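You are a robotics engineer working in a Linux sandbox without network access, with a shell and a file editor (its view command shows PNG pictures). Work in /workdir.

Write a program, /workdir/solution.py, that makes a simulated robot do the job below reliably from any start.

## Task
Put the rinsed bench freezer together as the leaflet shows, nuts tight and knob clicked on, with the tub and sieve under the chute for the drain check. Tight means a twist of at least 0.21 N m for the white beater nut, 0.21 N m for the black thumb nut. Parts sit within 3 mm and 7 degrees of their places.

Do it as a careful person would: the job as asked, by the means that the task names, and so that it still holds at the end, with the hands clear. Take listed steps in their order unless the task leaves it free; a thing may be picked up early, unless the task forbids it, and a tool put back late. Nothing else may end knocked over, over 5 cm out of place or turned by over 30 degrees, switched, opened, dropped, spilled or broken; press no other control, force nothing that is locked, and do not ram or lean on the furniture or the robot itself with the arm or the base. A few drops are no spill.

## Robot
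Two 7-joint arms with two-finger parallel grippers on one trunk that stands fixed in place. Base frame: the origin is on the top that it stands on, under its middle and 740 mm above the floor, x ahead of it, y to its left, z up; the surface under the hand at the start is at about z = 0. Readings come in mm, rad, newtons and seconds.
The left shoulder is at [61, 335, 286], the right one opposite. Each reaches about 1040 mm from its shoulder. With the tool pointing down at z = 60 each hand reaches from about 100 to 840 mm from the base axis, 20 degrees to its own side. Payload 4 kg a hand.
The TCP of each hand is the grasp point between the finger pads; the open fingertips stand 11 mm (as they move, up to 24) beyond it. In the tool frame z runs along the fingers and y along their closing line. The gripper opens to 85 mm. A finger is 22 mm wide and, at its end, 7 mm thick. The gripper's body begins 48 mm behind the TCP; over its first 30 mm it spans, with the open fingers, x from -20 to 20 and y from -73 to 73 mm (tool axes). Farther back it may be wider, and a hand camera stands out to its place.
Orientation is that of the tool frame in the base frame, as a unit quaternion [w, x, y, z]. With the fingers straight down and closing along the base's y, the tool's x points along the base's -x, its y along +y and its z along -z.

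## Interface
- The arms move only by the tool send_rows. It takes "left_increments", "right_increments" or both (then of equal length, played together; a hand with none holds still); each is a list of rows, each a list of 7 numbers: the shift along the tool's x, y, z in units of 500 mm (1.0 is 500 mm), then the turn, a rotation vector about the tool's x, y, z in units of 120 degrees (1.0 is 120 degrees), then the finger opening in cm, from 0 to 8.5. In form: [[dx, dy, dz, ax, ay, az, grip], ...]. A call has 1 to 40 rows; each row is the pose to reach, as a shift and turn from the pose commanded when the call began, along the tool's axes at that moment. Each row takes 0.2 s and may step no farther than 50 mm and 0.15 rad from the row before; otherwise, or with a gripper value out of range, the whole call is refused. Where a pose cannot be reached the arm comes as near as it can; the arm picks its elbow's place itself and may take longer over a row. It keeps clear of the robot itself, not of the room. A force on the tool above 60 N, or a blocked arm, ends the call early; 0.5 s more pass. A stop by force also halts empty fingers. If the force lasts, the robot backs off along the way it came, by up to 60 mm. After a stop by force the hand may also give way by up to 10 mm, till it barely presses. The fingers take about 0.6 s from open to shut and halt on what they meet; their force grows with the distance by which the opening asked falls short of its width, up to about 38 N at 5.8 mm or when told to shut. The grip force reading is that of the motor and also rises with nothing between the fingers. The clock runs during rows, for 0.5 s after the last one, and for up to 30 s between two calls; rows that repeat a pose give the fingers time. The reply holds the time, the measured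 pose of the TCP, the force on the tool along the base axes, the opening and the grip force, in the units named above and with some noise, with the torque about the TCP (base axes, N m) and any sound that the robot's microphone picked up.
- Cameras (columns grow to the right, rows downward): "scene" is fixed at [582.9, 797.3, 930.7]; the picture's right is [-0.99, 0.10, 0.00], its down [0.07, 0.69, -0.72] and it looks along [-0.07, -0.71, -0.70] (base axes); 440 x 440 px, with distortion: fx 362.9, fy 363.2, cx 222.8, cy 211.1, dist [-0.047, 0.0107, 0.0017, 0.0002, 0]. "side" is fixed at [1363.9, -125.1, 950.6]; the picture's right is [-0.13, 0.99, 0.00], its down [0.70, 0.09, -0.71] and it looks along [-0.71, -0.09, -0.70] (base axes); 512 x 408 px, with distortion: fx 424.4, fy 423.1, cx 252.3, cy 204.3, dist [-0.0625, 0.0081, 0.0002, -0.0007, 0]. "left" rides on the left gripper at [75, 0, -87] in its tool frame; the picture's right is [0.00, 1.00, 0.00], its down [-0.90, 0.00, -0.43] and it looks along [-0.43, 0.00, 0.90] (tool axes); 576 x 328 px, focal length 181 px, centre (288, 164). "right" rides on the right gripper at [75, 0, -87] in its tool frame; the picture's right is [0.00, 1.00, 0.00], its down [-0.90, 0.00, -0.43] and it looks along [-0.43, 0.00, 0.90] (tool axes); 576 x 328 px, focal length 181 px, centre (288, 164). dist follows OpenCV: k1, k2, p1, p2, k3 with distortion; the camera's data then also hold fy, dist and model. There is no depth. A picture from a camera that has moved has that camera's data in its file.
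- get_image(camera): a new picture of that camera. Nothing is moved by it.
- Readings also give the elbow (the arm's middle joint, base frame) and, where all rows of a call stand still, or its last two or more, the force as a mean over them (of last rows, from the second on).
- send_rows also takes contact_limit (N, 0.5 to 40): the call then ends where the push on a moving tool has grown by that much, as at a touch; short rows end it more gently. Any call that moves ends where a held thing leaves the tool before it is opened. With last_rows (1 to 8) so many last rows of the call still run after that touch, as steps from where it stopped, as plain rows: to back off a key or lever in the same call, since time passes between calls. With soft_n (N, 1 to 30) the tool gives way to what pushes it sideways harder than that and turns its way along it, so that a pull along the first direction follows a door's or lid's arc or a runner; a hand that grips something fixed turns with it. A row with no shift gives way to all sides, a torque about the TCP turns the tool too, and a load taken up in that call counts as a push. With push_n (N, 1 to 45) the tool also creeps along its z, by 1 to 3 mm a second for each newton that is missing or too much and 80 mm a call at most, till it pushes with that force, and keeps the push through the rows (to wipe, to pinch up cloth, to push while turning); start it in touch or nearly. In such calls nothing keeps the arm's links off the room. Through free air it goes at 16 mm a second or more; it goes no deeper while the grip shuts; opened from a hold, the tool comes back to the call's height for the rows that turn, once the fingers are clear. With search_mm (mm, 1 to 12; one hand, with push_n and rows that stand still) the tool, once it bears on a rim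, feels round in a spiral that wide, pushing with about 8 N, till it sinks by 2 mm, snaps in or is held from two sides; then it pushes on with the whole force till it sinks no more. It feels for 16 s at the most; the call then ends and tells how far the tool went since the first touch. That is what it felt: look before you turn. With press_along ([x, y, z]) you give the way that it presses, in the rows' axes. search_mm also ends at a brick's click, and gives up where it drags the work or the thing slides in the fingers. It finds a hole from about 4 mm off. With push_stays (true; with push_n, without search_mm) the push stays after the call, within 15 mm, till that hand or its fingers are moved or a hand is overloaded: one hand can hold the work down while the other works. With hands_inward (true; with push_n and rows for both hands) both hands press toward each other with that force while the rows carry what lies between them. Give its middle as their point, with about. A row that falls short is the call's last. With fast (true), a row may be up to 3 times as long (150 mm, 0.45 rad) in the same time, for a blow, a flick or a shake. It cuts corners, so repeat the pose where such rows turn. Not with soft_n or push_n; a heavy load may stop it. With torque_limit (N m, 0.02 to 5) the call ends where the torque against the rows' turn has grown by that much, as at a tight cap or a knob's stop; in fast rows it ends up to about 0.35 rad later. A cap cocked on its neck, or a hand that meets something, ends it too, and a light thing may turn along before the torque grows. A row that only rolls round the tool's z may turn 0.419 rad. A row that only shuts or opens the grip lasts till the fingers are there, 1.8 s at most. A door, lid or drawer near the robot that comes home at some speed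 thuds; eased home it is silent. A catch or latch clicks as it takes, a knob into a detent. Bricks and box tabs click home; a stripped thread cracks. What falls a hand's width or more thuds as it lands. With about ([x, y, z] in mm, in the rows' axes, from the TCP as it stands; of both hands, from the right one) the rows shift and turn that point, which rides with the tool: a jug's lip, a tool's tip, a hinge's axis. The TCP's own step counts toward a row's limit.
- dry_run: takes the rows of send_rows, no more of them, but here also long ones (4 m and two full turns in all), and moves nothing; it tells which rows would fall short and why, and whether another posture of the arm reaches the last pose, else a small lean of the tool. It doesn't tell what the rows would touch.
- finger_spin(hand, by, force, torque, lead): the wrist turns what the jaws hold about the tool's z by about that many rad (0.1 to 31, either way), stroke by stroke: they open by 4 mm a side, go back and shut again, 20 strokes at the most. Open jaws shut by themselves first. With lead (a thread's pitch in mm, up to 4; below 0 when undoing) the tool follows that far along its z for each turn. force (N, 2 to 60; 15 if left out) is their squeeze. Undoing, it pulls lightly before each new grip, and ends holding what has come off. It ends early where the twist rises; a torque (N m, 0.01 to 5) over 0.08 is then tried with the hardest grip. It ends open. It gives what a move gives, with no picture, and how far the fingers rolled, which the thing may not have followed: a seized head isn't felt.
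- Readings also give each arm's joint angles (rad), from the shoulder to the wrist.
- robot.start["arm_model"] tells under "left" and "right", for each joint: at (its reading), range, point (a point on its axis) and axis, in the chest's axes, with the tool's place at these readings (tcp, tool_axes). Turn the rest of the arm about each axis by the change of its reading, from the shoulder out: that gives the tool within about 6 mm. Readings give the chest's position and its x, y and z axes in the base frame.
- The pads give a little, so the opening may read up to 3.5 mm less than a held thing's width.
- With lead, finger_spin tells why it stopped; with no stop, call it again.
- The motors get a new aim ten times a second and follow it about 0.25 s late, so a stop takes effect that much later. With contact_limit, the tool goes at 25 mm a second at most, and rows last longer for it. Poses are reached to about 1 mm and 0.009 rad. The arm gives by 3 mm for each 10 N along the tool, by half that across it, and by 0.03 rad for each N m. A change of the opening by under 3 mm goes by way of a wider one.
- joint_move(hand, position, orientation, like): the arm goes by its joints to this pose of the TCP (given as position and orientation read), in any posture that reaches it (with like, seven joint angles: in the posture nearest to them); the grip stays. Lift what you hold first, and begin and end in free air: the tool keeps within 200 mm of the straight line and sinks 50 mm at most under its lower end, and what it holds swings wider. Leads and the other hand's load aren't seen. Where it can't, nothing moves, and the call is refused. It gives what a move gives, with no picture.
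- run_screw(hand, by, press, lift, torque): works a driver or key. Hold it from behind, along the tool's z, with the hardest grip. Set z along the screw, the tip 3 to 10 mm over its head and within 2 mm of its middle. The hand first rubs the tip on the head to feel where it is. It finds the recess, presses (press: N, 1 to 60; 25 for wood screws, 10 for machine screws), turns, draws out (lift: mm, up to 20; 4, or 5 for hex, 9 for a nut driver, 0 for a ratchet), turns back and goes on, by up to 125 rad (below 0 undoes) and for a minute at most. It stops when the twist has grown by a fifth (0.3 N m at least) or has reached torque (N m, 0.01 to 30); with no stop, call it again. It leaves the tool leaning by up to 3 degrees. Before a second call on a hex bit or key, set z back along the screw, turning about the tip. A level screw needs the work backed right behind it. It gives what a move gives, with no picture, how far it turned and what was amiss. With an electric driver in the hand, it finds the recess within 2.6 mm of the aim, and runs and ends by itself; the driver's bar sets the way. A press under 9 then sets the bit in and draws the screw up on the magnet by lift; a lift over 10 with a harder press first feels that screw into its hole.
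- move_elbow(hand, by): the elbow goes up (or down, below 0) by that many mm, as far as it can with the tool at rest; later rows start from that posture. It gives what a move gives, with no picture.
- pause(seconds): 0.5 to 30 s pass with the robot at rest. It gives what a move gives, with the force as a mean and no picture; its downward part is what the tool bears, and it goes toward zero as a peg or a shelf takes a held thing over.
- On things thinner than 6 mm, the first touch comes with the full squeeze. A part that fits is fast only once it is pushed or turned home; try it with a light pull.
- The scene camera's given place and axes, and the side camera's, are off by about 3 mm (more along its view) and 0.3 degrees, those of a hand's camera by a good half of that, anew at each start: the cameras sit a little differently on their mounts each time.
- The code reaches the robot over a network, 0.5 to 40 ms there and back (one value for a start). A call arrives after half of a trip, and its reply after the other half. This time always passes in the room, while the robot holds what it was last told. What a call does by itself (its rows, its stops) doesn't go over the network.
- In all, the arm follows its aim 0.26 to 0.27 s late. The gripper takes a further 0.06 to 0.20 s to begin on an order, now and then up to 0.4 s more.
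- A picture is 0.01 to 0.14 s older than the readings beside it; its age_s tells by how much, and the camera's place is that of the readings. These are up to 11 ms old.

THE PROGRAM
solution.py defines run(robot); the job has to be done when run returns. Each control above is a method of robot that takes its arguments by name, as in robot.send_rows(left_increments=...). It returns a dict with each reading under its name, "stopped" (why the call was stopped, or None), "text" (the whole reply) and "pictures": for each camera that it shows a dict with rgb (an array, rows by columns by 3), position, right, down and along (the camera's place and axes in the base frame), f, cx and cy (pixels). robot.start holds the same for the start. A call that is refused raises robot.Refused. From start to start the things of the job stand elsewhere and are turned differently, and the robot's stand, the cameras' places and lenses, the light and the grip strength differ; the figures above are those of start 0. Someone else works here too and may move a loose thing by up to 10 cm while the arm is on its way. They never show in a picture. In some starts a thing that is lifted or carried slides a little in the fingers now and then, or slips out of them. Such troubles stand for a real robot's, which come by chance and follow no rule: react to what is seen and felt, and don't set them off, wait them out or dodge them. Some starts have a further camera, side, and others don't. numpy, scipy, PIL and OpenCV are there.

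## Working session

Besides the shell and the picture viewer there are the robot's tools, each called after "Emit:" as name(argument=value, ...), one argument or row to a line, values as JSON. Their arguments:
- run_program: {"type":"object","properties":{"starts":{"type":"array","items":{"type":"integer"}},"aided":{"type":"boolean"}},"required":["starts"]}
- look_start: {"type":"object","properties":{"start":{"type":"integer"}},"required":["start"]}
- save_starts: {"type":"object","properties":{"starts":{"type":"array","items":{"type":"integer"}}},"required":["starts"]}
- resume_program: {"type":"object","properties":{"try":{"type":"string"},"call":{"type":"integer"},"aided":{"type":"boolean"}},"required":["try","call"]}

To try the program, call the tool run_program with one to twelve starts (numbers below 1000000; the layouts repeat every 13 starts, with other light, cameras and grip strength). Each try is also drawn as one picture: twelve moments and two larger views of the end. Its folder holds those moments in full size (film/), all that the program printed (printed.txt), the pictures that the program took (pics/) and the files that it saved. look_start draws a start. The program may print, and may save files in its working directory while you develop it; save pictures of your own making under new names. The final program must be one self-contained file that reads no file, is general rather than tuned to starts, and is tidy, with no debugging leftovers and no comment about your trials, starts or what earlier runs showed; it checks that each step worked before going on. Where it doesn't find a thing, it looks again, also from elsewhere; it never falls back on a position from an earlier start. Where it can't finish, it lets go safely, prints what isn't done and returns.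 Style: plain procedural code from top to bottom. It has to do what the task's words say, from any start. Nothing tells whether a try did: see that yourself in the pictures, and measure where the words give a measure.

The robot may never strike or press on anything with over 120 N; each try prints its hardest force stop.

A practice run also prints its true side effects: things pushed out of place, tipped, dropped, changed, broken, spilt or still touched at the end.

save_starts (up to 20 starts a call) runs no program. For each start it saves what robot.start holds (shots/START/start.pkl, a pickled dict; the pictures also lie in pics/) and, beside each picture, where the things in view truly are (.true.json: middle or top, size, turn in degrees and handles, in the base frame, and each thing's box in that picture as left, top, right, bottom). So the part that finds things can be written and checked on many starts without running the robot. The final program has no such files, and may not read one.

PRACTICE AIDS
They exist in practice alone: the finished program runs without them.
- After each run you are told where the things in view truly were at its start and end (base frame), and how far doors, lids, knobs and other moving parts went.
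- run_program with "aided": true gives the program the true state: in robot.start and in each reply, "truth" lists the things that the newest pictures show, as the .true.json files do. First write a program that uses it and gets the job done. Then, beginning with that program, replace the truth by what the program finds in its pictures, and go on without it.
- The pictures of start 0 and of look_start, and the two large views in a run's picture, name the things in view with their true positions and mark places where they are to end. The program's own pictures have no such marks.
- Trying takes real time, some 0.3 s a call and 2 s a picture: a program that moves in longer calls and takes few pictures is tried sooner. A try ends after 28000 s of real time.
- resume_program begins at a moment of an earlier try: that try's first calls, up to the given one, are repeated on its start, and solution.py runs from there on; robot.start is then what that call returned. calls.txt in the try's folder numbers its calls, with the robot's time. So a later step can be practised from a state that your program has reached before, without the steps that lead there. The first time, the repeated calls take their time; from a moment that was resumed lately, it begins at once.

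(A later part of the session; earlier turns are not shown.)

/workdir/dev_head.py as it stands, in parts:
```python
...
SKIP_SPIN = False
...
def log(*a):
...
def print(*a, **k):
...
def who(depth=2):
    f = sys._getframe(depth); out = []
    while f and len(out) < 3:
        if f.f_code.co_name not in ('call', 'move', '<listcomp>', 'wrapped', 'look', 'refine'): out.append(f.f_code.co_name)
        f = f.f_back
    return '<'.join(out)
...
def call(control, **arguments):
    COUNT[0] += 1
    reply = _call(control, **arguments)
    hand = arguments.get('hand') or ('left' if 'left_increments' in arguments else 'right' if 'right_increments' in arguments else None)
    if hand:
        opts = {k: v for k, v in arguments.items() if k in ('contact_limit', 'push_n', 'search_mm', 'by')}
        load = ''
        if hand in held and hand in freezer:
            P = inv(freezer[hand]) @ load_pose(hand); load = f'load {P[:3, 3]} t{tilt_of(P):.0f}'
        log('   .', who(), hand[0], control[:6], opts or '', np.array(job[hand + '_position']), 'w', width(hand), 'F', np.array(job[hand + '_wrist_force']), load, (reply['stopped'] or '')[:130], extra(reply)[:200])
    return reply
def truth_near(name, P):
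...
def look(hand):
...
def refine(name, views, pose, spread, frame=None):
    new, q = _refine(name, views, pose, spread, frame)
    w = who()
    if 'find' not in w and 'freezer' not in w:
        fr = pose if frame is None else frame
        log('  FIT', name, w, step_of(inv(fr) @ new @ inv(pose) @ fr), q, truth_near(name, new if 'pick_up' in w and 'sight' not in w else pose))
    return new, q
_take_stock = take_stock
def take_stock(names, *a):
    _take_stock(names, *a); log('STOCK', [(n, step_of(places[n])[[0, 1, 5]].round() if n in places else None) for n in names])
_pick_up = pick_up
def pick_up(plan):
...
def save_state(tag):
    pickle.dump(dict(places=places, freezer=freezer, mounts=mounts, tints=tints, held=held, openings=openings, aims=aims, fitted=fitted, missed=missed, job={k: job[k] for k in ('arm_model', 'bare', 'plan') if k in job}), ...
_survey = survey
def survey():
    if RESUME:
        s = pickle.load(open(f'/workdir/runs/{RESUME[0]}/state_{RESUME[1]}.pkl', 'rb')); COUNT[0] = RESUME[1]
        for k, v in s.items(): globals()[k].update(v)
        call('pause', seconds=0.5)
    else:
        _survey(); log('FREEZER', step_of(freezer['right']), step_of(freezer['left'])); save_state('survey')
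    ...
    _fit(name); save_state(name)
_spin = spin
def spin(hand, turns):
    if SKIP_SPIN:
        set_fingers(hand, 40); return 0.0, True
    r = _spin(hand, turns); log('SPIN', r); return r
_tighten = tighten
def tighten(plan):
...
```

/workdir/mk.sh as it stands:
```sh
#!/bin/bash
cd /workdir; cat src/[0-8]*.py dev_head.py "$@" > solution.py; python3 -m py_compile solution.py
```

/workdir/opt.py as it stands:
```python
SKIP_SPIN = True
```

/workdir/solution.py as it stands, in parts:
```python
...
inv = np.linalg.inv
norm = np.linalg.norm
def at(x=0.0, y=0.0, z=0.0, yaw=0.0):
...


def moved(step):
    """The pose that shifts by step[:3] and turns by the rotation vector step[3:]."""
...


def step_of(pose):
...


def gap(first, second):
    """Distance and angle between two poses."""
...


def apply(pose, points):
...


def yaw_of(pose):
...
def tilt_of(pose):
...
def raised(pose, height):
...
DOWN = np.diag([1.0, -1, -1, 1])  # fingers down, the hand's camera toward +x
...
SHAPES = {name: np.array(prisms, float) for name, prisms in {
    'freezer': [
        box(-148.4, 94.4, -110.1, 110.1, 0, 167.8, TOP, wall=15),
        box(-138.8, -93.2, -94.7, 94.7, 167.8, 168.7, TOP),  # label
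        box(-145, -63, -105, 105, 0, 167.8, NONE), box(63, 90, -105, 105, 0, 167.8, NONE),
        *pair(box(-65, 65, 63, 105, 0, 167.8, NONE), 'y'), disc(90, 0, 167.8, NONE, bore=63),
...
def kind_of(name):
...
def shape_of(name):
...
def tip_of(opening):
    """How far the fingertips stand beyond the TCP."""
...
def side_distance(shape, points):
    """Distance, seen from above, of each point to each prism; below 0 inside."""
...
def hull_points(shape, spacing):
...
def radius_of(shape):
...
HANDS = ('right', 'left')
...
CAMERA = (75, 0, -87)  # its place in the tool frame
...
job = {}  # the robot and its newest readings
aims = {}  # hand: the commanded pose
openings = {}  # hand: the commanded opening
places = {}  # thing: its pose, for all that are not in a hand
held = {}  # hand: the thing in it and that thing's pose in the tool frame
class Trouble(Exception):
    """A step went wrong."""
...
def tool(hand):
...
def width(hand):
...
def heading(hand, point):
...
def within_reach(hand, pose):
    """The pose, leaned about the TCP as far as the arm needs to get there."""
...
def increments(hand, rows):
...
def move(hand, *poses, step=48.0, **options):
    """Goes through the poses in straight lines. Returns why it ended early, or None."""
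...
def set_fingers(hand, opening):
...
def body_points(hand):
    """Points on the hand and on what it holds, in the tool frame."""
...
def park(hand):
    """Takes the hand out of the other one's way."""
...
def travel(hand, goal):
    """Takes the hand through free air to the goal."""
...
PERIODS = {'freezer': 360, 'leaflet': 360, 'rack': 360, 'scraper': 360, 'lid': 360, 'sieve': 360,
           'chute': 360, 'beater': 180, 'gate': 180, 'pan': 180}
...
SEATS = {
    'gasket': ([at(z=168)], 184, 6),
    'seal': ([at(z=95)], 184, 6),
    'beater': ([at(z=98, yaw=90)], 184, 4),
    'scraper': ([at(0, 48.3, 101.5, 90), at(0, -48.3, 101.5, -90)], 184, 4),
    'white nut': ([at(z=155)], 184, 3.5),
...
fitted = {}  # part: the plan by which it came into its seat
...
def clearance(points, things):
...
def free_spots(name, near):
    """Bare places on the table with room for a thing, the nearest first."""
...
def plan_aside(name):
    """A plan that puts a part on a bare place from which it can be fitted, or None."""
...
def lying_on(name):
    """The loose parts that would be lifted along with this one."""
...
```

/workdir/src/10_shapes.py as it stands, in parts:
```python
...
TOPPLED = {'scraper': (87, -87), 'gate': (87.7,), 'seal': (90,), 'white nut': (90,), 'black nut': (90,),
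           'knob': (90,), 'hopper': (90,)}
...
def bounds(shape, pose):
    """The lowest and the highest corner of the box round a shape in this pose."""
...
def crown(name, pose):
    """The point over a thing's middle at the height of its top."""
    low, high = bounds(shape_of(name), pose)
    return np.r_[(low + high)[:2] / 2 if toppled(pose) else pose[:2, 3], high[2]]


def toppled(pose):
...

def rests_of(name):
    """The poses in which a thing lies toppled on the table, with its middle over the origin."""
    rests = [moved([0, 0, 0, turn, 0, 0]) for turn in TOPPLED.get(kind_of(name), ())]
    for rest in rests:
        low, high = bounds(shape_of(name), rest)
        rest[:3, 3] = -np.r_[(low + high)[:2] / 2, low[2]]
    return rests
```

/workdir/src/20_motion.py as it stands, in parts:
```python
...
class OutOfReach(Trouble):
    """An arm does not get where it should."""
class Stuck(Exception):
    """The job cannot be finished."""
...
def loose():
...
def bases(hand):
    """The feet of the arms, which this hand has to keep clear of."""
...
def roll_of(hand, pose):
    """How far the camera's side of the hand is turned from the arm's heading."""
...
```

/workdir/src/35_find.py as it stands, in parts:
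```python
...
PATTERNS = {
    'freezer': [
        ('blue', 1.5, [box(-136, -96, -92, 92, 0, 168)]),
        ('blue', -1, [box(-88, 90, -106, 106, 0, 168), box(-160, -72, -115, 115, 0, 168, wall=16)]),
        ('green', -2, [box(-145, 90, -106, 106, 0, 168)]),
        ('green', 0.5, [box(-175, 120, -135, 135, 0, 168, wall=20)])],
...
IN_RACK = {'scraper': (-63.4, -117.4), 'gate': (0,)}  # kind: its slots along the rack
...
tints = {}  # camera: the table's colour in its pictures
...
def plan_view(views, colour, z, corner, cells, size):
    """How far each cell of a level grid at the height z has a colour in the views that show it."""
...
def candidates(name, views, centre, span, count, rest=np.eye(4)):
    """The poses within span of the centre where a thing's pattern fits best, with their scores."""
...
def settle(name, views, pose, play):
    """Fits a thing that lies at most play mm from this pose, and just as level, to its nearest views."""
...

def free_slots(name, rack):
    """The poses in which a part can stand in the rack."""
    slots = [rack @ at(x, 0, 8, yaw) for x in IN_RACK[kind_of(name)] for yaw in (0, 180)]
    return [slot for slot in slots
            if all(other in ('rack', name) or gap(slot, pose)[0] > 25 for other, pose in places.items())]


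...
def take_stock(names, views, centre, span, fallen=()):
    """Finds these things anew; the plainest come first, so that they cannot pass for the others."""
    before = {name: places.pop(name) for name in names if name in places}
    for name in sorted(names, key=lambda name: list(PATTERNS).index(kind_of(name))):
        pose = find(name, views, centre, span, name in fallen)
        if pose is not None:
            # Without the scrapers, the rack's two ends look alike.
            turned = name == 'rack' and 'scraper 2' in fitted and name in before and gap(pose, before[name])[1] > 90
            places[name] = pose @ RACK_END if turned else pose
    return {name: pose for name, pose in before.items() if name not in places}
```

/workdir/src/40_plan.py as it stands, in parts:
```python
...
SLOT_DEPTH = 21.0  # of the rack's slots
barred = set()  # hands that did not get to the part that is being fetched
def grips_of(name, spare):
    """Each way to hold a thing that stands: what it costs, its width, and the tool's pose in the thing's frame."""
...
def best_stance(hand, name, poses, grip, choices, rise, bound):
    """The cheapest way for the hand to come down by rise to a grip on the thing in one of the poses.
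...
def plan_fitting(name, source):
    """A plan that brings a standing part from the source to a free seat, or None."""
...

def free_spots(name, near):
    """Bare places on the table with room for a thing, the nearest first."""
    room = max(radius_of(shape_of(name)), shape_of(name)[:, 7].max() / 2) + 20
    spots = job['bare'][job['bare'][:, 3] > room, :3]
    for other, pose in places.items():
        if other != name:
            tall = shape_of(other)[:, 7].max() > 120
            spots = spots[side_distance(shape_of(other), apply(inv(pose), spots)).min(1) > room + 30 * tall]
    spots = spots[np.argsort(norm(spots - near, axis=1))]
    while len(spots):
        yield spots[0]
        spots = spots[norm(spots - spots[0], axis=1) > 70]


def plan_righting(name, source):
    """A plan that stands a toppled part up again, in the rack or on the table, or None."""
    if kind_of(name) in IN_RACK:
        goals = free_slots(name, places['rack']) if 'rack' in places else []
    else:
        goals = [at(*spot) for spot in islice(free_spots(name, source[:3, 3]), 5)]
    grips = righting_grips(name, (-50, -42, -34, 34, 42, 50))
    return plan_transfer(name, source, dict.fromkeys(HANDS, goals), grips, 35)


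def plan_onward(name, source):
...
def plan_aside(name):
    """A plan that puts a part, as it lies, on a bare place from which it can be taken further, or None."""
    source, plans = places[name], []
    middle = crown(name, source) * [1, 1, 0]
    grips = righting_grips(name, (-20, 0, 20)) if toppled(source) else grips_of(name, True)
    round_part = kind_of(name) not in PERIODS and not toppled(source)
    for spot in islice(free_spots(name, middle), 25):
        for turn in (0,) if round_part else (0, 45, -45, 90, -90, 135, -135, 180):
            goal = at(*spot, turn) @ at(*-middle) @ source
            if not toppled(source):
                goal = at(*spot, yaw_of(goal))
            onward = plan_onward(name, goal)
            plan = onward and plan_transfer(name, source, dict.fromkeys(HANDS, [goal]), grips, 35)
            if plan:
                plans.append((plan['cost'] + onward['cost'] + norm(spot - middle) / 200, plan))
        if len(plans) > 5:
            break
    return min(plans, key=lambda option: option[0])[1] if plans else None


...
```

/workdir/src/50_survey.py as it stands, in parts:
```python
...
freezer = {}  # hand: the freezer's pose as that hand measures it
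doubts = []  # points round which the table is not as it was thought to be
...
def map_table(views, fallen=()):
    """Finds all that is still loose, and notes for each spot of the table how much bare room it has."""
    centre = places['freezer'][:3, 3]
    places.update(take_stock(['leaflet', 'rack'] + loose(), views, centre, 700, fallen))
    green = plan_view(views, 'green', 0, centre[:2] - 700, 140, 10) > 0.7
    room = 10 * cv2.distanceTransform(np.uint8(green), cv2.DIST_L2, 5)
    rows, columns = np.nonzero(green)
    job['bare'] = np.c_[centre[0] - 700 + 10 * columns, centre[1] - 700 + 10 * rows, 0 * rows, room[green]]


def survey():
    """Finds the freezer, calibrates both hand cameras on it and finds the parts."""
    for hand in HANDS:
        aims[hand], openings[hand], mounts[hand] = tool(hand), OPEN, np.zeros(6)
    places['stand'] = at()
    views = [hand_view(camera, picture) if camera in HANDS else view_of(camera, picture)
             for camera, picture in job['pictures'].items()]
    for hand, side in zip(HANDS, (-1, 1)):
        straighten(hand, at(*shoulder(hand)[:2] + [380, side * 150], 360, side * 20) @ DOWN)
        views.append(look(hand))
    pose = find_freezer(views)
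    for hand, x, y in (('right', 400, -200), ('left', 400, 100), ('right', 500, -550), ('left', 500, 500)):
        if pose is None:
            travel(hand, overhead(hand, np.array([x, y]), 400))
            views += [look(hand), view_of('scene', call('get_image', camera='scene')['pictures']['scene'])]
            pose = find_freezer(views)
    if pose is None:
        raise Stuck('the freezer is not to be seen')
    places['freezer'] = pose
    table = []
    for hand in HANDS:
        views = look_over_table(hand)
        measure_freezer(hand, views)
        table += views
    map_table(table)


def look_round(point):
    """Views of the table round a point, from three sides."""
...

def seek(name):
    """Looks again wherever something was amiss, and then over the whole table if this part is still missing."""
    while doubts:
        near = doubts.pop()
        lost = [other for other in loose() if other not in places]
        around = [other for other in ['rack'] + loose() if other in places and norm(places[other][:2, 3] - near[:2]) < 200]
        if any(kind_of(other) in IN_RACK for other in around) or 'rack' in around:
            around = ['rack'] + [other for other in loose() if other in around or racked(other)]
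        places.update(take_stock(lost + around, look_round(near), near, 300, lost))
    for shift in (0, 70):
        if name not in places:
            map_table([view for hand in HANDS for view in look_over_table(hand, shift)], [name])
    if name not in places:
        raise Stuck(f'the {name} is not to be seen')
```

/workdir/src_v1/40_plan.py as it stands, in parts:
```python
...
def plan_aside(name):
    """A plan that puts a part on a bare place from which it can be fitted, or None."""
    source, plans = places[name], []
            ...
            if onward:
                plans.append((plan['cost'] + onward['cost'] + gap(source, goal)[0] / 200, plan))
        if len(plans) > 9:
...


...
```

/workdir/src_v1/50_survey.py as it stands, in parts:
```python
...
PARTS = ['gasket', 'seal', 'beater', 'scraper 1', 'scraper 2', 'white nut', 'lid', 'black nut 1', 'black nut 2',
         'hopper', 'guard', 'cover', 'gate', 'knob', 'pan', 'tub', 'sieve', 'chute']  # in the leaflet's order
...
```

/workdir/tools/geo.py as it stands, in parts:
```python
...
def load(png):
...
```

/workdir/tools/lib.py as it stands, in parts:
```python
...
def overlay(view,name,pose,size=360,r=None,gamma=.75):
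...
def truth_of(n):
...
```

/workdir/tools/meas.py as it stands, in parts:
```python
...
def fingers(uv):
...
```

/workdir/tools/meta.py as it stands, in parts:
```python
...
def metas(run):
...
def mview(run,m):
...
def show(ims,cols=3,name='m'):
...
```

```bash
cd /workdir && python3 - <<'EOF'
p='src/35_find.py'; s=open(p).read()
s=s.replace('''def free_slots(name, rack):''','''def in_slot(name, pose):
    return kind_of(name) in IN_RACK and not toppled(pose) and 4 < pose[2, 3] < 20


def free_slots(name, rack):''')
s=s.replace("for name in sorted(names, key=lambda name: list(PATTERNS).index(kind_of(name))):","for name in sorted(names, key=lambda name: (name in fallen, list(PATTERNS).index(kind_of(name)))):")
s=s.replace('''    """Finds these things anew; the plainest come first, so that they cannot pass for the others."""''','''    """Finds these things anew, the plainest first, so that they cannot pass for the others.

    Returns the former poses of those that did not show.
    """''')
open(p,'w').write(s)
p='src/50_survey.py'; s=open(p).read()
a=s.index("        around = [other for other in ['rack'] + loose() if other in places and norm"); b=s.index("        places.update(take_stock(lost + around")
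s=s[:a]+s[b:]
s=s.replace("take_stock(lost + around,","take_stock(lost + things_round(near),")
s=s.replace('''def seek(name):''','''def things_round(point):
    """The loose things near a point; the rack and what stands in it count as one."""
    return [name for name in ['rack'] + loose() if name in places
            and norm(places['rack' if in_slot(name, places[name]) else name][:2, 3] - point[:2]) < 200]


def seek(name):''')
open(p,'w').write(s)
EOF
cat > src/60_handle.py <<'EOF'
# ---------------------------------------------------------------- picking up and putting down


def check_hold(hand):
    if hand in held and width(hand) < max(job['gripped'] - 2.5, job['gripped'] / 2):
        doubts.append(load_pose(hand)[:3, 3])
        raise Trouble(f'the {held.pop(hand)[0]} has slipped out of the fingers')


def lose(name, why):
    doubts.append(places.pop(name)[:3, 3])
    raise Trouble(why)


def load_pose(hand):
    return tool(hand) @ held[hand][1]


def glide(hand, pose, limit, step=48.0):
    """Moves gently to the pose. Returns whether the hand met something on the way."""
    aims[hand] = tool(hand)
    ended = move(hand, pose, step=step, contact_limit=limit)
    check_hold(hand)
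    if ended == 'out of reach':
        raise OutOfReach(f'the {hand} hand does not get to {pose[:3, 3].round()}')
    return ended is not None


def arrive(hand, pose):
    """Glides to a pose where nothing should be in the way. Returns whether the hand got there."""
    for _ in range(2):
        if gap(tool(hand), pose)[0] < 1 or not glide(hand, pose, 6):
            return True
    return gap(tool(hand), pose)[0] < 2.5


def rise(hand, height):
    glide(hand, raised(tool(hand), height), 10)


def vantage(hand, stance, point):
    """A pose, turned like the stance, from which the hand's camera sees the point from close by."""
    points = body_points(hand)
    for depth in (135, 160, 185, 210):
        for aside in (75, 50, 25, 0):
            pose = stance.copy()
            pose[:3, 3] += point - apply(stance, [aside, 0, CAMERA[2] + depth])
            pose = within_reach(hand, pose)
            if apply(pose, points)[:, 2].min() > 15 and clearance(apply(pose, points), places | bases(hand)) > 12:
                return pose
    return within_reach(hand, raised(stance, 100))


def look_closely(hand, stance, point):
    pose = vantage(hand, stance, point)
    travel(hand, pose)
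    if not arrive(hand, pose):
        doubts.append(pose[:3, 3])
        raise Trouble(f'the {hand} hand met something on its way down')
    return look(hand)


def locate(plan):
    """The part's pose as seen from close by."""
    name, pose, play = plan['name'], plan['start'], 8
    views = [look_closely(plan['hand'], pose @ plan['grip'], crown(name, pose))]
    if in_slot(name, pose):
        rack, quality = settle('rack', views, places['rack'], play)
        if quality < 0.3 or gap(rack, places['rack'])[0] > play:
            lose(name, 'the rack is not where it was')
        pose, play = rack @ inv(places['rack']) @ pose, 2.5
    found, quality = settle(name, views, pose, play)
    if quality < 0.35 or gap(found, pose)[0] > 2 + play:
        lose(name, f'the {name} is not where it was')
    return found


def draw_out(hand):
    """Draws the held part, level with the table, away from under the freezer's body."""
    name = held[hand][0]
    part = apply(load_pose(hand), hull_points(shape_of(name), 6))
    others = {other: pose for other, pose in places.items() if other != 'freezer'}

    def room(shift):
        return side_distance(SHAPES['freezer'][:1], apply(inv(freezer[hand]), part + shift)).min()

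    if part[:, 2].min() < 5 and room(0) < 4:
        points = apply(tool(hand), body_points(hand))
        shifts = [apply(at(yaw=turn), [length, 0, 1]) for length in range(5, 70, 5) for turn in range(0, 360, 15)]
        shift = min((shift for shift in shifts if room(shift) > 8),
                    key=lambda shift: norm(shift) - 4 * min(4, clearance(points + shift, others)))
        arrive(hand, at(*shift) @ tool(hand))
        return shift * [1, 1, 0]
    return np.zeros(3)


def pick_up(plan):
    """Looks at the part from close by, grips it and lifts it clear."""
    name, hand, grip = plan['name'], plan['hand'], plan['grip']
    job['plan'], openings[hand] = plan, plan['opening']
    places[name] = pose = locate(plan)
    travel(hand, pose @ grip)
    if not arrive(hand, pose @ grip):
        lose(name, f'the fingers met something on their way to the {name}')
    set_fingers(hand, 0)
    if abs(width(hand) - plan['across']) > min(3, plan['across'] / 2):
        lose(name, f'the fingers did not shut on the {name} as they should')
    miss = inv(tool(hand)) @ places.pop(name) @ grip
    miss[1, 3] = 0
    held[hand], job['gripped'] = (name, miss @ inv(grip)), width(hand)
    plan['start'] = at(*draw_out(hand)) @ pose
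    if glide(hand, raised(tool(hand), 30), 12) and not arrive(hand, raised(pose @ grip, 30)):
        doubts.append(pose[:3, 3])
        raise Trouble(f'the {name} does not come up freely')


def carry(hand, pose):
    """Takes the held part to a pose in free air; on the way it looks how a wide part lies in the fingers."""
    name, grip = held[hand]
    travel(hand, pose @ inv(grip))
    check_hold(hand)
    if radius_of(shape_of(name)) > 40:
        view, pads = look(hand), tool(hand) @ at(z=15)
        seen, quality = refine(name, [view], load_pose(hand), [3, 0.7, 6, 1, 8, 1], pads)
        step = step_of(inv(pads) @ seen @ inv(load_pose(hand)) @ pads)
        if quality > 0.3:
            trusted = [1, 1, 1, 0, 1, 1] if abs(step[4]) > 3 else [1, 1, 0, 0, 0, 1]
            held[hand] = name, at(z=15) @ moved(step * trusted) @ at(z=-15) @ grip
    if not arrive(hand, pose @ inv(held[hand][1])):
        doubts.append(pose[:3, 3])
        raise Trouble(f'the {name} met something on its way down')


def press(hand, force, **options):
    """Pushes straight down with this force."""
    call('send_rows', **increments(hand, [aims[hand]] * (2 if options else 8)), push_n=force,
         press_along=[*map(float, -aims[hand][2, :3])], **options)
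    aims[hand] = tool(hand)
    check_hold(hand)


def insert(hand, seat, rim, slack):
    """Lowers the held part into a seat, feeling for the way where it bears on a rim."""
    name = held[hand][0]
    # A long or wide part would swing in the fingers if it were dragged over the rim.
    delicate = name in ('gate', 'lid')
    steps = np.array([0, 1, -1, 2, -2] if delicate else [0, 2, -2]) * 0.8
    nudges = sorted(((x, y) for x in steps for y in steps), key=norm)

    def go(nudge, height, limit=5, step=48.0):
        return glide(hand, seat @ at(*nudge, height) @ inv(held[hand][1]), limit, step)

    def short():
        return load_pose(hand)[2, 3] - seat[2, 3]

    # The chute has to pass in under the knob.
    carry(hand, seat @ at(0, -22 * (name == 'chute'), rim + 7))
    for nudge in nudges[:25 if delicate else 5]:
        go(nudge, rim + 5)
        if not go(nudge, rim - 4, 3, 0.9 if delicate else 2):
            go(nudge, -6)
        for _ in range(2):
            if short() > slack and (short() < rim - 3 or not delicate):
                press(hand, 8, search_mm=3)
                if short() > slack:
                    glide(hand, raised(tool(hand), -short() - 6), 5)
        if short() <= slack and norm(load_pose(hand)[:2, 3] - seat[:2, 3]) < 4:
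            return
        rise(hand, max(2, rim + 4 - short()))
    raise Trouble(f'the {name} does not go in')


def let_go(hand, opening):
    """Opens the fingers and takes them straight up."""
    places[held[hand][0]] = load_pose(hand)
    del held[hand]
    set_fingers(hand, opening)
    rise(hand, 20)


def set_down(plan, pose):
    """Stands the held part on the table or in the rack."""
    name, hand = plan['name'], plan['hand']
    if in_slot(name, pose):
        insert(hand, pose, SLOT_DEPTH, 4)
    else:
        carry(hand, raised(pose, 12))
        glide(hand, raised(pose, -8) @ inv(held[hand][1]), 4, 2)
    let_go(hand, plan['across'] + 6)
    places[name] = at(*places[name][:2, 3] - pose[:2, 3]) @ pose


def shift(name, plan):
    """Takes a part to another place on the table or into the rack."""
    if plan is None:
        raise Stuck(f'no grip gets the {name} out from where it lies')
    pick_up(plan)
    set_down(plan, plan['end'])


def recover():
    """After a step went wrong: puts down what is held and takes the fingers out of harm's way."""
    plan = job['plan']
    name, hand, start = plan['name'], plan['hand'], plan['start']
    middle = crown(name, start) * [1, 1, 0]
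    spots = [at(*spot - middle) @ raised(start, -bounds(shape_of(name), start)[0][2])
             for spot in islice(free_spots(name, middle), 3)]
    for pose in [start] + spots:
        try:
            aims.update({hand: tool(hand) for hand in HANDS})
            check_hold(hand)
            if hand in held:
                set_down(plan, pose)
            else:
                set_fingers(hand, max(width(hand), plan['across']) + 8)
                glide(hand, within_reach(hand, raised(tool(hand), 30)), 10)
            return
        except Trouble as trouble:
            print(f'Also: {trouble}')


# ---------------------------------------------------------------- fitting

TWIST = 0.3  # N m, to which the nuts are tightened
PITCH = 1.0  # of their threads


def press_gasket(hand):
    """Presses the gasket down round the neck with the shut fingers."""
    openings[hand] = 0
    for turn in (30, 150, 270):
        point = apply(freezer[hand] @ at(yaw=turn), [73, 0, 178 + tip_of(0)])
        pose = at(*point, heading(hand, point)) @ DOWN
        travel(hand, raised(pose, 14))
        glide(hand, raised(pose, -5), 8)
        if tool(hand)[2, 3] - point[2] > 2.5:
            press(hand, 8, search_mm=3)
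        rise(hand, 12)


def spin(plan, turns):
    """Screws down the nut between the fingers by so many turns at most. Returns whether it is tight."""
    hand, done, tight = plan['hand'], 0.0, False
    for _ in range(8):
        if not tight and turns - done > 0.05:
            reply = call('finger_spin', hand=hand, by=min(31, 2 * np.pi * (turns - done)), force=25,
                         torque=TWIST, lead=PITCH)
            done += abs(reply['fingers rolled']) / (2 * np.pi)
            tight = 'twist' in (reply['stopped'] or '')
    aims[hand], openings[hand] = tool(hand), width(hand)
    places[plan['name']] = plan['end'] = raised(plan['end'], -done * PITCH)
    rise(hand, 20)
    return tight


def tighten(plan):
    """Grips a nut that is on its thread anew and turns it till it is tight."""
    hand, stance = plan['hand'], plan['end'] @ plan['grip']
    openings[hand] = plan['across'] + 12
    travel(hand, stance)
    if not arrive(hand, stance) or not spin(plan, 6):
        raise Stuck(f"the {plan['name']} does not get tight")


def inspect(plan):
    """Looks whether the part sits in its seat."""
    name, hand, seat = plan['name'], plan['hand'], plan['end']
    move(hand, within_reach(hand, raised(aims[hand], max(30, SEATS[kind_of(name)][1] - 10))))
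    spread = np.array([3, 3, 2, 1.5, 1.5, 3 * (kind_of(name) in PERIODS)])
    views = [look(hand)]
    pose, quality = refine(name, views, seat, spread)
    if quality < 0.35 or norm(pose[:2, 3] - seat[:2, 3]) > 3:
        views.append(look_closely(hand, seat @ plan['grip'], crown(name, seat)))
        pose, quality = max((refine(name, views, seat, spread * wide) for wide in (1, 4)), key=lambda fit: fit[1])
    if quality < 0.3:
        take_stock([name], look_round(seat[:3, 3]), seat[:3, 3], 400, [name])
        if name in places:
            raise Trouble(f'the {name} has fallen off')
    elif norm(pose[:2, 3] - seat[:2, 3]) > 3.5:
        places[name] = pose
        raise Trouble(f'the {name} sits beside its place')
    places[name], fitted[name] = seat, plan


def install(plan):
    """Fetches a part that can be taken straight to its seat, and makes it fast there."""
    name, hand = plan['name'], plan['hand']
    pick_up(plan)
    job['heard'] = ''
    insert(hand, plan['end'], *SEATS[kind_of(name)][1:])
    if name == 'knob' and 'snap' not in job['heard']:
        press(hand, 20)
    if 'nut' in name:
        del held[hand]
        # The first of the lid's nuts stays loose till the second is on, so that the lid lies level.
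        spin(plan, 4.5 if name == 'black nut 1' else 10)
    else:
        let_go(hand, plan['parting'])
    if name == 'gasket':
        press_gasket(hand)
    inspect(plan)


def fit(name):
    """Gets a part into its seat; whatever goes wrong, it looks again and begins anew."""
    barred.clear()
    for _ in range(14):
        try:
            seek(name)
            above = lying_on(name)
            plan = None if above else plan_onward(name, places[name])
            if plan is None:
                first = (above + [name])[0]
                shift(first, plan_aside(first))
            elif toppled(places[name]):
                shift(name, plan)
            else:
                return install(plan)
        except Trouble as trouble:
            print(f'Trying again: {trouble}')
            if isinstance(trouble, OutOfReach):
                barred.symmetric_difference_update([job['plan']['hand']])
            recover()
    raise Stuck(f'the {name} could not be fitted')


EOF
cat > src/70_run.py <<'EOF'
# ---------------------------------------------------------------- the job

def run(robot):
    job.update(robot.start, robot=robot)
    try:
        survey()
        for name in PARTS:
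            fit(name)
            if name == 'black nut 2':
                tighten(fitted['black nut 1'])
                tighten(fitted['black nut 2'])
        print('The freezer is put together.')
    except (Trouble, Stuck) as trouble:
        print(f'Stopped: {trouble}. Not done:', ', '.join(loose()))
    for hand in HANDS:
        try:
            park(hand)
        except Trouble as trouble:
            print(f'Also: {trouble}')
EOF
python3 - <<'EOF'
p='/workdir/dev_head.py'; s=open(p).read()
s=s.replace("missed=missed, ","doubts=doubts, ")
s=s.replace("        for k, v in s.items(): globals()[k].update(v)\n","        s.pop('missed', None); doubts.extend(s.pop('doubts', []))\n        for k, v in s.items(): globals()[k].update(v)\n")
s=s.replace("""    _take_stock(names, *a); log(""","""    r = _take_stock(names, *a); log(""").replace("for n in names])\n_pick_up","for n in names]); return r\n_pick_up")
s=s.replace("step_of(places[n])[[0, 1, 5]].round() if n in places else None","[*places[n][:2, 3].round().astype(int).tolist(), round(yaw_of(places[n])), round(tilt_of(places[n]))] if n in places else None")
a=s.index("_spin = spin"); b=s.index("_tighten = tighten")
s=s[:a]+'''_spin = spin
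def spin(plan, turns):
    if SKIP_SPIN:
        set_fingers(plan['hand'], 40); places[plan['name']] = plan['end']; rise(plan['hand'], 20); return True
    r = _spin(plan, turns); log('SPIN', plan['name'], r, plan['end'][:3, 3]); return r
'''+s[b:]
s=s.replace("new if 'pick_up' in w and 'sight' not in w else pose","new if 'locate' in w else pose")
s=s.replace("if 'find' not in w and 'freezer' not in w:","if 'find' not in w and 'freezer' not in w and '<genexpr><find' not in w:")
s=s.replace("'<listcomp>', 'wrapped'","'<listcomp>', '<genexpr>', 'go', 'wrapped'")
s=s.replace("if k in ('contact_limit', 'push_n', 'search_mm', 'by')}","if k in ('contact_limit', 'push_n', 'search_mm', 'by', 'torque')}")
s+='''_find = find
def find(name, views, centre, span, fallen):
    r = _find(name, views, centre, span, fallen)
    if fallen: log('FOUND', name, None if r is None else step_of(r), '' if r is None else truth_near(name, r))
    return r
'''
open(p,'w').write(s)
EOF
./mk.sh opt.py && python3 -m pyflakes solution.py 2>/dev/null | head
```

```text
(no output)
```

```bash
cd /workdir && sed -n '/^SEATS/,/^}/p' src_v1/40_plan.py | cut -c1-110; python3 - <<'EOF'
p='/workdir/src/60_handle.py'; s=open(p).read()
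s=s.replace('''def arrive(hand, pose):''','''def arrive(hand, pose, limit=6):''').replace("or not glide(hand, pose, 6):","or not glide(hand, pose, limit):")
old=s[s.index("    if glide(hand, raised(tool(hand), 30), 12) and not"):s.index("def carry(")]
s=s.replace(old,'''    if not arrive(hand, raised(tool(hand), 30), 12):
        arrive(hand, plan['start'] @ grip)
        let_go(hand, plan['opening'])
        lose(name, f'the {name} does not come up freely')


''')
s=s.replace('''    for nudge in nudges[:25 if delicate else 5]:
        go(nudge, rim + 5)
''','''    clear = rim + 5
    for nudge in nudges[:25 if delicate else 5]:
        go(nudge, clear)
''').replace('''        rise(hand, max(2, rim + 4 - short()))
''','''        clear = max(clear, short() + 3)
        rise(hand, clear - short())
''')
s=s.replace('''            print(f'Also: {trouble}')


# ---------------------------------------------------------------- fitting''','''            print(f'Also: {trouble}')
    if hand in held:
        glide(hand, raised(tool(hand), -load_pose(hand)[2, 3]), 4)
        let_go(hand, plan['across'] + 6)


# ---------------------------------------------------------------- fitting''')
s=s.replace('''            if isinstance(trouble, OutOfReach):
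                barred.symmetric_difference_update([job['plan']['hand']])
            recover()
''','''            if 'plan' in job:
                barred.update([job['plan']['hand']] if isinstance(trouble, OutOfReach) else [])
                recover()
''')
open(p,'w').write(s)
EOF
cat > /workdir/tools/plan2.py <<'EOF'
exec(open('/workdir/tools/lib.py').read())
def desc(p): return 'NONE' if p is None else f"{p['hand'][0]}{tilt_of(p['grip']@DOWN):.0f} {roll_of(p['hand'],p['start']@p['grip']):.0f}/{roll_of(p['hand'],p['end']@p['grip']):.0f} c{p['cost']:.0f}"
for d in sys.argv[1:]:
    n=int(d.split('start')[1]); job.update(pickle.load(open(f'/workdir/shots/{n%13 if n>32 else n}/start.pkl','rb')))
    f=sorted(glob.glob(f'/workdir/runs/{d}/state_*.pkl'),key=lambda f:int(f.split('_')[-1][:-4]))[0]
    s=pickle.load(open(f,'rb')); s.pop('missed',0); s.pop('doubts',0); places.clear(); fitted.clear()
    for k,v in s.items(): globals()[k].update(v)
    out=[]
    for name in PARTS:
        t=time.time(); s=name+':'
        for o in lying_on(name):
            p=plan_aside(o); s+=f' [{o} aside {desc(p)} {p and p["end"][:2,3].round()}]'; places[o]=p['end']
        p=plan_fitting(name,places[name])
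        if p is None:
            p=plan_aside(name); s+=f' [aside {desc(p)} {p and p["end"][:2,3].round()}]'
            if p: places[name]=p['end']; p=plan_fitting(name,places[name])
        if p is None or '[' in s or p['cost']>6 or time.time()-t>3: out.append(s+desc(p)+(f' ({time.time()-t:.0f}s)' if time.time()-t>2 else ''))
        if p: places[name]=p['end']; fitted[name]=p
    print('==',d,' | '.join(out),flush=True)
EOF
./mk.sh opt.py; cd /workdir; (python3 tools/plan2.py 015_start2 015_start4 015_start6 015_start8 015_start9 015_start10 015_start11 > /tmp/a.txt 2>&1 & python3 tools/plan2.py 015_start12 015_start14 015_start16 015_start18 015_start20 014_start0 > /tmp/b.txt 2>&1; wait); cat /tmp/a.txt /tmp/b.txt
```

```text
SEATS = {
    'gasket': ([at(z=168)], 184, 6),
    'seal': ([at(z=95)], 184, 6),
    'beater': ([at(z=98, yaw=90)], 184, 4),
    'scraper': ([at(0, 48.3, 101.5, 90), at(0, -48.3, 101.5, -90)], 184, 4),
    'white nut': ([at(z=155)], 184, 3.5),
    'lid': ([at(z=178, yaw=90)], 208, 4),
    'black nut': ([at(19.7, -91, 189.6), at(19.7, 91, 189.6)], 208, 4),
    'hopper': ([at(-36.3, 0, 186)], 210, 4),
    'guard': ([at(-36.3, 0, 218)], 252, 4),
    'cover': ([at(-36.3, 0, 238)], 254, 3),
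    'gate': ([at(113, 0, 90, 90)], 176, 4),
    'knob': ([at(113, 0, 178)], 200, 4),
    'pan': ([at(192, 0, 4)], 24, 3),
    'tub': ([at(192, 0, 8)], 32, 3.5),
    'sieve': ([at(191.7, 0, 35, 90)], 70, 4),
    'chute': ([at(147.5, 0, 71, 90)], 96, 4),
}
== 015_start2 sieve: [aside NONE None]NONE | chute: [aside r0 7/89 c1 [416. 239.]]r20 80/-8 c3 (5s)
== 015_start4 black nut 1: [aside r20 -69/-97 c4 [228. 361.]]r0 -16/-2 c0 (10s) | black nut 2: [aside r20 120/-1 c4 [-92. 191.]]r0 -1/-6 c0 (11s) | guard: [aside l40 0/-26 c5 [-12. 141.]]r0 6/-1 c5 (20s) | knob: [aside l40 -1/26 c6 [228. 291.]]r0 -75/-6 c0 (26s)
== 015_start6 
== 015_start8 
== 015_start9 guard:l0 5/-24 c6
== 015_start10 
== 015_start11 gasket: [beater aside r0 -44/-12 c0 [ 526. -810.]]r0 4/-1 c5 | chute: [aside l20 -85/60 c3 [196. -40.]]r20 -45/-8 c3 (11s)
Traceback (most recent call last):
  File "/workdir/tools/plan2.py", line 11, in <module>
    for o in lying_on(name):
             ~~~~~~~~^^^^^^
  File "/workdir/src/40_plan.py", line 215, in lying_on
    points = apply(places[name], hull_points(shape_of(name), 4))
                   ~~~~~~^^^^^^
KeyError: 'white nut'
```

```bash
cd /workdir && cat > /tmp/d.py <<'EOF'
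exec(open('/workdir/tools/lib.py').read())
job.update(pickle.load(open(f'/workdir/shots/2/start.pkl','rb')))
f=sorted(glob.glob(f'/workdir/runs/015_start2/state_*.pkl'),key=lambda f:int(f.split('_')[-1][:-4]))[-1]
s=pickle.load(open(f,'rb')); s.pop('missed',0)
for k,v in s.items(): globals()[k].update(v)
print({k:step_of(v)[[0,1,5]].round() for k,v in places.items() if k not in fitted})
name='sieve'; src=places[name]
for cost,across,grip in grips_of(name,True):
    for hand in HANDS:
        e,st,op=best_stance(hand,name,[src],grip,(across+22,across+11),35,50)
        if st is not None and cost<2: print(hand,cost,grip[:3,3].round(),round(e,1),op)
mid=crown(name,src)*[1,1,0]
for spot in islice(free_spots(name,mid),25):
    print(spot,[ (t) for t in (0,45,90,135,180,225,270,315) if plan_fitting(name,at(*spot,t))])
EOF
python3 /tmp/d.py; python3 tools/ev.py 015_start12 50 60 STOCK | cut -c1-100; grep -h STOCK runs/015_start12/log.txt | head -1 | sed 's/array//g; s/ \+/ /g'
```

```text
{'stand': array([0., 0., 0.]), 'freezer': array([ 356., -251.,    0.]), 'leaflet': array([ 175., -614.,    3.]), 'rack': array([ 554., -589.,   94.]), 'sieve': array([305., -89., 176.]), 'chute': array([456., 152., 147.])}
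right 1.0 [-41. -15.  47.] 2.3 30.8
left 1.0 [-41. -15.  47.] 6.4 30.8
right 1.0 [-34. -28.  47.] 0.5 30.8
right 1.0 [-22. -38.  47.] 0.7 30.8
left 1.0 [-22. -38.  47.] 4.2 30.8
right 1.0 [-22. -38.  47.] 1.0 30.8
left 1.0 [-22. -38.  47.] 0.6 30.8
right 1.0 [ -8. -43.  47.] 1.0 30.8
left 1.0 [ -8. -43.  47.] 1.3 30.8
right 1.0 [ -8. -43.  47.] 0.3 30.8
left 1.0 [ -8. -43.  47.] 0.1 30.8
right 1.0 [  8. -43.  47.] 1.3 30.8
left 1.0 [  8. -43.  47.] 0.9 30.8
right 1.0 [  8. -43.  47.] 0.1 30.8
left 1.0 [  8. -43.  47.] 0.3 30.8
right 1.0 [ 22. -38.  47.] 3.3 30.8
left 1.0 [ 22. -38.  47.] 0.6 30.8
right 1.0 [ 22. -38.  47.] 0.0 30.8
left 1.0 [ 22. -38.  47.] 0.5 30.8
[58 93s] STOCK [('leaflet', array([236., -620., 5.])), ('rack', array([517., -599., 95.])), ('gasket
[58 93s] STOCK [('leaflet', ([ 236., -620., 5.])), ('rack', ([ 517., -599., 95.])), ('gasket', ([ 354., -427., -0.])), ('seal', ([ 526., -338., 0.])), ('beater', ([ 477., -449., 105.])), ('scraper 1', ([ 522., -662., 95.])), ('scraper 2', ([ 525., -716., 95.])), ('white nut', None), ('lid', ([ 382., -714., -86.])), ('black nut 1', ([536., 187., 0.])), ('black nut 2', ([226., 13., -0.])), ('hopper', ([ 176., -178., -0.])), ('guard', ([271., 140., 0.])), ('cover', ([408., 140., 0.])), ('gate', ([ 516., -599., -85.])), ('knob', ([609., 223., -0.])), ('pan', ([540., -94., 88.])), ('tub', ([565., 34., -0.])), ('sieve', ([403., -54., 94.])), ('chute', ([465., 42., 99.]))]
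```

```bash
cd /workdir && python3 - <<'EOF'
p='src/10_shapes.py'; s=open(p).read()
s=s.replace("return np.r_[(low + high)[:2] / 2 if toppled(pose) else pose[:2, 3], high[2]]","return np.r_[(low + high)[:2] / 2, high[2]]")
old=s[s.index("def rests_of("):]
s=s.replace(old,'''def put_at(name, pose, spot, turn=0):
    """The pose, shifted and turned so that the thing rests on the table with its middle over the spot."""
    low, high = bounds(shape_of(name), pose)
    return at(*spot, turn) @ at(*-(low + high)[:2] / 2, -low[2]) @ pose


def rests_of(name):
    """The poses in which a thing lies toppled over the origin."""
    return [put_at(name, moved([0, 0, 0, turn, 0, 0]), (0, 0, 0)) for turn in TOPPLED.get(kind_of(name), ())]


''')
open(p,'w').write(s)
p='src/40_plan.py'; s=open(p).read()
s=s.replace('''def free_spots(name, near):
    """Bare places on the table with room for a thing, the nearest first."""
    room = max(radius_of(shape_of(name)), shape_of(name)[:, 7].max() / 2) + 20
''','''def free_spots(name, pose):
    """Bare places on the table with room for a thing that lies like this, the nearest first."""
    near = crown(name, pose)[:2]
    room = norm(apply(pose, hull_points(shape_of(name), 6))[:, :2] - near, axis=1).max() + 20
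''').replace('''    for other, pose in places.items():
        if other != name:
            tall = shape_of(other)[:, 7].max() > 120
            spots = spots[side_distance(shape_of(other), apply(inv(pose), spots)).min(1) > room + 30 * tall]
    spots = spots[np.argsort(norm(spots - near, axis=1))]
''','''    for other, place in places.items():
        if other != name:
            tall = shape_of(other)[:, 7].max() > 120
            spots = spots[side_distance(shape_of(other), apply(inv(place), spots)).min(1) > room + 30 * tall]
    spots = spots[np.argsort(norm(spots[:, :2] - near, axis=1))]
''').replace("islice(free_spots(name, source[:3, 3]), 5)","islice(free_spots(name, source), 5)")
s=s.replace('''    middle = crown(name, source) * [1, 1, 0]
''','').replace("islice(free_spots(name, middle), 25)","islice(free_spots(name, source), 25)").replace('''            goal = at(*spot, turn) @ at(*-middle) @ source
            if not toppled(source):
                goal = at(*spot, yaw_of(goal))
''','''            goal = put_at(name, source, spot, turn)
''').replace("norm(spot - middle) / 200","gap(source, goal)[0] / 200")
open(p,'w').write(s)
p='src/60_handle.py'; s=open(p).read()
old=s[s.index("    middle = crown(name, start)"):s.index("        try:\n            aims.update")]
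s=s.replace(old,"    for pose in [start] + [put_at(name, start, spot) for spot in islice(free_spots(name, start), 3)]:\n")
open(p,'w').write(s)
p='src/50_survey.py'; s=open(p).read()
old=s[s.index("    green = plan_view(views, 'green'"):s.index("def survey(")]
s=s.replace(old,'''    rows, columns = np.mgrid[:140, :140]
    spots = np.dstack([centre[0] - 700 + 10 * columns, centre[1] - 700 + 10 * rows, 0 * rows])
    table = plan_view(views, 'green', 0, spots[0, 0, :2], 140, 10) > 0.7
    for name in set(loose()) & set(places):
        rim = (apply(places[name], hull_points(shape_of(name), 6)) - spots[0, 0])[:, :2] / 10
        hull = cv2.convexHull(rim.round().astype(np.int32))
        table |= cv2.dilate(cv2.fillConvexPoly(np.uint8(0 * rows), hull, 1), np.ones((5, 5), np.uint8)) > 0
    room = 10 * cv2.distanceTransform(np.uint8(table), cv2.DIST_L2, 5)
    job['bare'] = np.c_[spots[table], room[table]]


''').replace("and notes for each spot of the table how much bare room it has.","and notes for each spot how much table there is round it.")
open(p,'w').write(s)
EOF
cat > /tmp/d.py <<'EOF'
import sys; sys.path.insert(0,'/workdir/tools')
from meta import *
def survey_views(run):
    ms=metas(run); s=pickle.load(open(sorted(glob.glob(f'/workdir/runs/*{run}/state_*.pkl'),key=lambda f:int(f.split('_')[-1][:-4]))[0],'rb'))
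    out=[]
    for m in ms:
        if 'look_over_table' in m['who'] and m['n']<60:
            v=mview(run,m); v['pose']=v['pose']@moved(s['mounts'][m['hand']]); out.append(v)
    return s,out
if __name__=='__main__':
    s,views=survey_views('015_start12'); places.update(s['places']); T=truth_of(12); print(T['white nut'][:3,3], inv(places['freezer'])@T['white nut'][:,3])
    p=T['white nut']
    for pose,sc in candidates('white nut',views,p[:3,3],150,3):
        print(pose[:3,3],sc,settle('white nut',views,pose,6)[1])
    vs=sorted(views,key=lambda v:norm(v['pose'][:3,3]-p[:3,3]))[:3]
    show([overlay(v,'white nut',p,300,40) for v in vs])
EOF
cp /tmp/d.py tools/sv.py; python3 /tmp/d.py
```

```text
[ 616. -293.    0.] [261.85 -43.49   0.     1.  ]
[ 618.8 -292.7    0. ] 1.215537667274475 0.779531915942071
[ 621.3 -307.7    0. ] 0.3954443335533142 0.38350997222804767
[ 621.3 -277.7    0. ] 0.3822994828224182 0.3188602447149363
```

View /workdir/view/m.png

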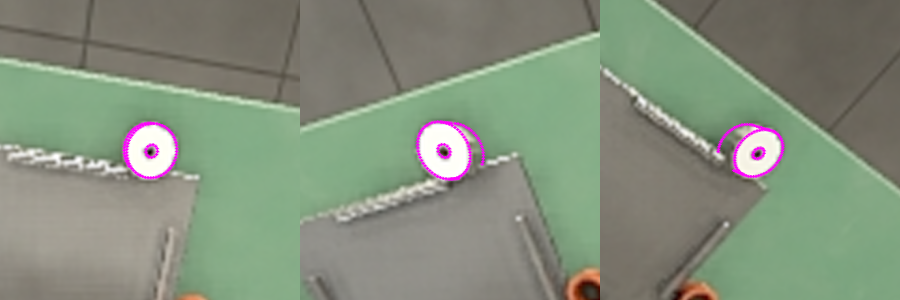

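```bash
cd /workdir && cat > tools/remap.py <<'EOF'
import sys; sys.path.insert(0,'/workdir/tools')
import lib
from sv import *
def desc(p): return 'NONE' if p is None else f"{p['hand'][0]}{tilt_of(p['grip']@DOWN):.0f} c{p['cost']:.0f}"
rec={}
_fl,_fr=lib.find_loose,lib.find_racked
def fl(name,*a):
    r=_fl(name,*a); rec[name]=sorted(r,key=lambda f:-2*f[1]-f[2]); return r
def fr(name,*a):
    r=_fr(name,*a); rec[name]=sorted(r,key=lambda f:-2*f[1]-f[2]); return r
lib.find_loose,lib.find_racked=fl,fr
for d in sys.argv[1:]:
    n=int(d.split('start')[1]); job.update(pickle.load(open(f'/workdir/shots/{n%13}/start.pkl','rb')))
    s,views=survey_views(d); places.clear(); fitted.clear(); tints.clear(); freezer.update(s['freezer']); places.update({k:s['places'][k] for k in ('stand','freezer')}); rec.clear()
    map_table(views); T=truth_of(n%13)
    bad=[k for k in PARTS if k not in places or min(norm(places[k][:2,3]-T[o][:2,3]) for o in T if kind_of(o)==kind_of(k))>6]
    weak=sorted((round(r[0][1]+r[0][2],2),round(r[0][1],2),k) for k,r in rec.items() if r)[:3]
    out=[]
    for name in PARTS:
        if name not in places: continue
        t=time.time(); s=name+':'
        for o in lying_on(name):
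            p=plan_aside(o); s+=f' [{o} aside {desc(p)} {p and p["end"][:2,3].round()}]'; places[o]=p['end']
        p=plan_fitting(name,places[name])
        if p is None:
            p=plan_aside(name); s+=f' [aside {desc(p)} {p and p["end"][:2,3].round()}]'
            if p: places[name]=p['end']; p=plan_fitting(name,places[name])
        if p is None or '[' in s or p['cost']>7 or time.time()-t>3: out.append(s+desc(p)+(f' ({time.time()-t:.0f}s)' if time.time()-t>2 else ''))
        if p: places[name]=p['end']; fitted[name]=p
    print('==',d,'bad',bad,'weak',[(float(a),float(b),c) for a,b,c in weak],' | '.join(out),flush=True)
EOF
(python3 tools/remap.py 015_start2 015_start4 015_start6 015_start8 015_start9 015_start10 015_start11 > /tmp/a.txt 2>&1 & python3 tools/remap.py 015_start12 015_start14 015_start16 015_start18 015_start20 014_start0 > /tmp/b.txt 2>&1; wait); cat /tmp/a.txt /tmp/b.txt
```

```text
Traceback (most recent call last):
  File "/workdir/tools/remap.py", line 16, in <module>
    bad=[k for k in PARTS if k not in places or min(norm(places[k][:2,3]-T[o][:2,3]) for o in T if kind_of(o)==kind_of(k))>6]
                                                ~~~^^^^^^^^^^^^^^^^^^^^^^^^^^^^^^^^^^^^^^^^^^^^^^^^^^^^^^^^^^^^^^^^^^^^^^^
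ValueError: min() iterable argument is empty
Traceback (most recent call last):
  File "/workdir/tools/remap.py", line 16, in <module>
    bad=[k for k in PARTS if k not in places or min(norm(places[k][:2,3]-T[o][:2,3]) for o in T if kind_of(o)==kind_of(k))>6]
                                                ~~~^^^^^^^^^^^^^^^^^^^^^^^^^^^^^^^^^^^^^^^^^^^^^^^^^^^^^^^^^^^^^^^^^^^^^^^
ValueError: min() iterable argument is empty
```

```bash
cd /workdir && sed -i 's/or min(norm(places\[k\]\[:2,3\]-T\[o\]\[:2,3\]) for o in T if kind_of(o)==kind_of(k))>6/or min((norm(places[k][:2,3]-T[o][:2,3]) for o in T if kind_of(o)==kind_of(k)),default=0)>6/' tools/remap.py; grep -o '"name": "[a-z ]*"' shots/1*/pics/*.true.json | cut -d: -f3 | sort | uniq -c | awk '{$1="";print}' | tr '\n' ' '; (python3 tools/remap.py 015_start2 015_start4 015_start6 015_start8 015_start9 015_start10 015_start11 > /tmp/a.txt 2>&1 & python3 tools/remap.py 015_start12 015_start14 015_start16 015_start18 015_start20 014_start0 > /tmp/b.txt 2>&1; wait); cat /tmp/a.txt /tmp/b.txt
```

```text
 "barrel lid"  "black thumb nut"  "drain tub"  "drip pan"  "feed hopper"  "finger guard"  "hopper cover"  "lid gasket"  "outlet chute"  "outlet gate"  "scraper"  "shaft seal"  "small beater"  "small sieve"  "white beater nut" == 015_start2 bad ['black nut 1'] weak [(2.16, 0.36, 'pan'), (2.17, 0.47, 'gate'), (2.17, 0.49, 'lid')] sieve: [aside r0 c1 [290.  24.]]r0 c1 (8s) | chute: [aside r0 c0 [448. 155.]]r20 c3 (4s)
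== 015_start4 bad ['black nut 2'] weak [(2.27, 0.74, 'black nut 2'), (2.35, 0.8, 'knob'), (2.42, 0.85, 'hopper')] black nut 1: [aside r20 c4 [268. 311.]]r0 c0 (11s) | black nut 2: [aside r20 c4 [-22. 141.]]r0 c0 (11s) | guard: [aside l40 c5 [268. 301.]]r0 c5 (21s) | knob: [aside l40 c6 [118. 161.]]r0 c0 (31s)
== 015_start6 bad ['black nut 1'] weak [(2.22, 0.62, 'black nut 2'), (2.28, 0.72, 'hopper'), (2.29, 0.62, 'scraper 2')] 
== 015_start8 bad ['black nut 1'] weak [(2.18, 0.6, 'lid'), (2.19, 0.57, 'pan'), (2.22, 0.76, 'black nut 1')] 
== 015_start9 bad ['black nut 1'] weak [(2.1, 0.62, 'black nut 2'), (2.28, 0.6, 'gate'), (2.33, 0.73, 'black nut 1')] 
== 015_start10 bad ['black nut 2'] weak [(1.96, 0.65, 'black nut 2'), (2.14, 0.75, 'gasket'), (2.2, 0.41, 'pan')] 
== 015_start11 bad ['black nut 2'] weak [(2.29, 0.84, 'beater'), (2.31, 0.68, 'black nut 2'), (2.37, 0.66, 'scraper 2')] gasket: [beater aside r0 c0 [ 526. -810.]]r0 c5 | chute: [aside l20 c3 [207. -38.]]r20 c3 (10s)
== 015_start12 bad ['white nut', 'black nut 2'] weak [(1.46, 0.2, 'white nut'), (1.95, 0.72, 'hopper'), (2.27, 0.83, 'seal')] seal:r0 c9
== 015_start14 bad ['black nut 2'] weak [(1.89, 0.61, 'black nut 2'), (1.96, 0.56, 'black nut 1'), (2.28, 0.66, 'lid')] gasket: [beater aside r10 c1 [ 495. -571.]]r0 c5
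== 015_start16 bad ['black nut 1'] weak [(2.12, 0.5, 'beater'), (2.17, 0.55, 'lid'), (2.27, 0.43, 'pan')] gasket: [beater aside r0 c0 [ 546. -810.]]r0 c5 (4s) | sieve: [aside r0 c1 [320.   0.]]r0 c1 (7s)
== 015_start18 bad ['black nut 2'] weak [(2.15, 0.59, 'gate'), (2.22, 0.7, 'black nut 1'), (2.23, 0.68, 'black nut 2')] gasket: [beater aside r0 c0 [ 506. -490.]]r0 c5 | chute: [aside NONE None]NONE (92s)
== 015_start20 bad ['black nut 2'] weak [(2.27, 0.69, 'black nut 2'), (2.29, 0.66, 'lid'), (2.36, 0.67, 'gate')] black nut 2: [aside l0 c0 [475. 200.]]r0 c0
== 014_start0 bad ['black nut 2'] weak [(2.09, 0.65, 'black nut 2'), (2.13, 0.69, 'black nut 1'), (2.22, 0.63, 'lid')] black nut 1: [aside r20 c4 [183. 166.]]r0 c0 (10s) | black nut 2: [aside r10 c3 [-27. 136.]]r0 c0 (6s)
```

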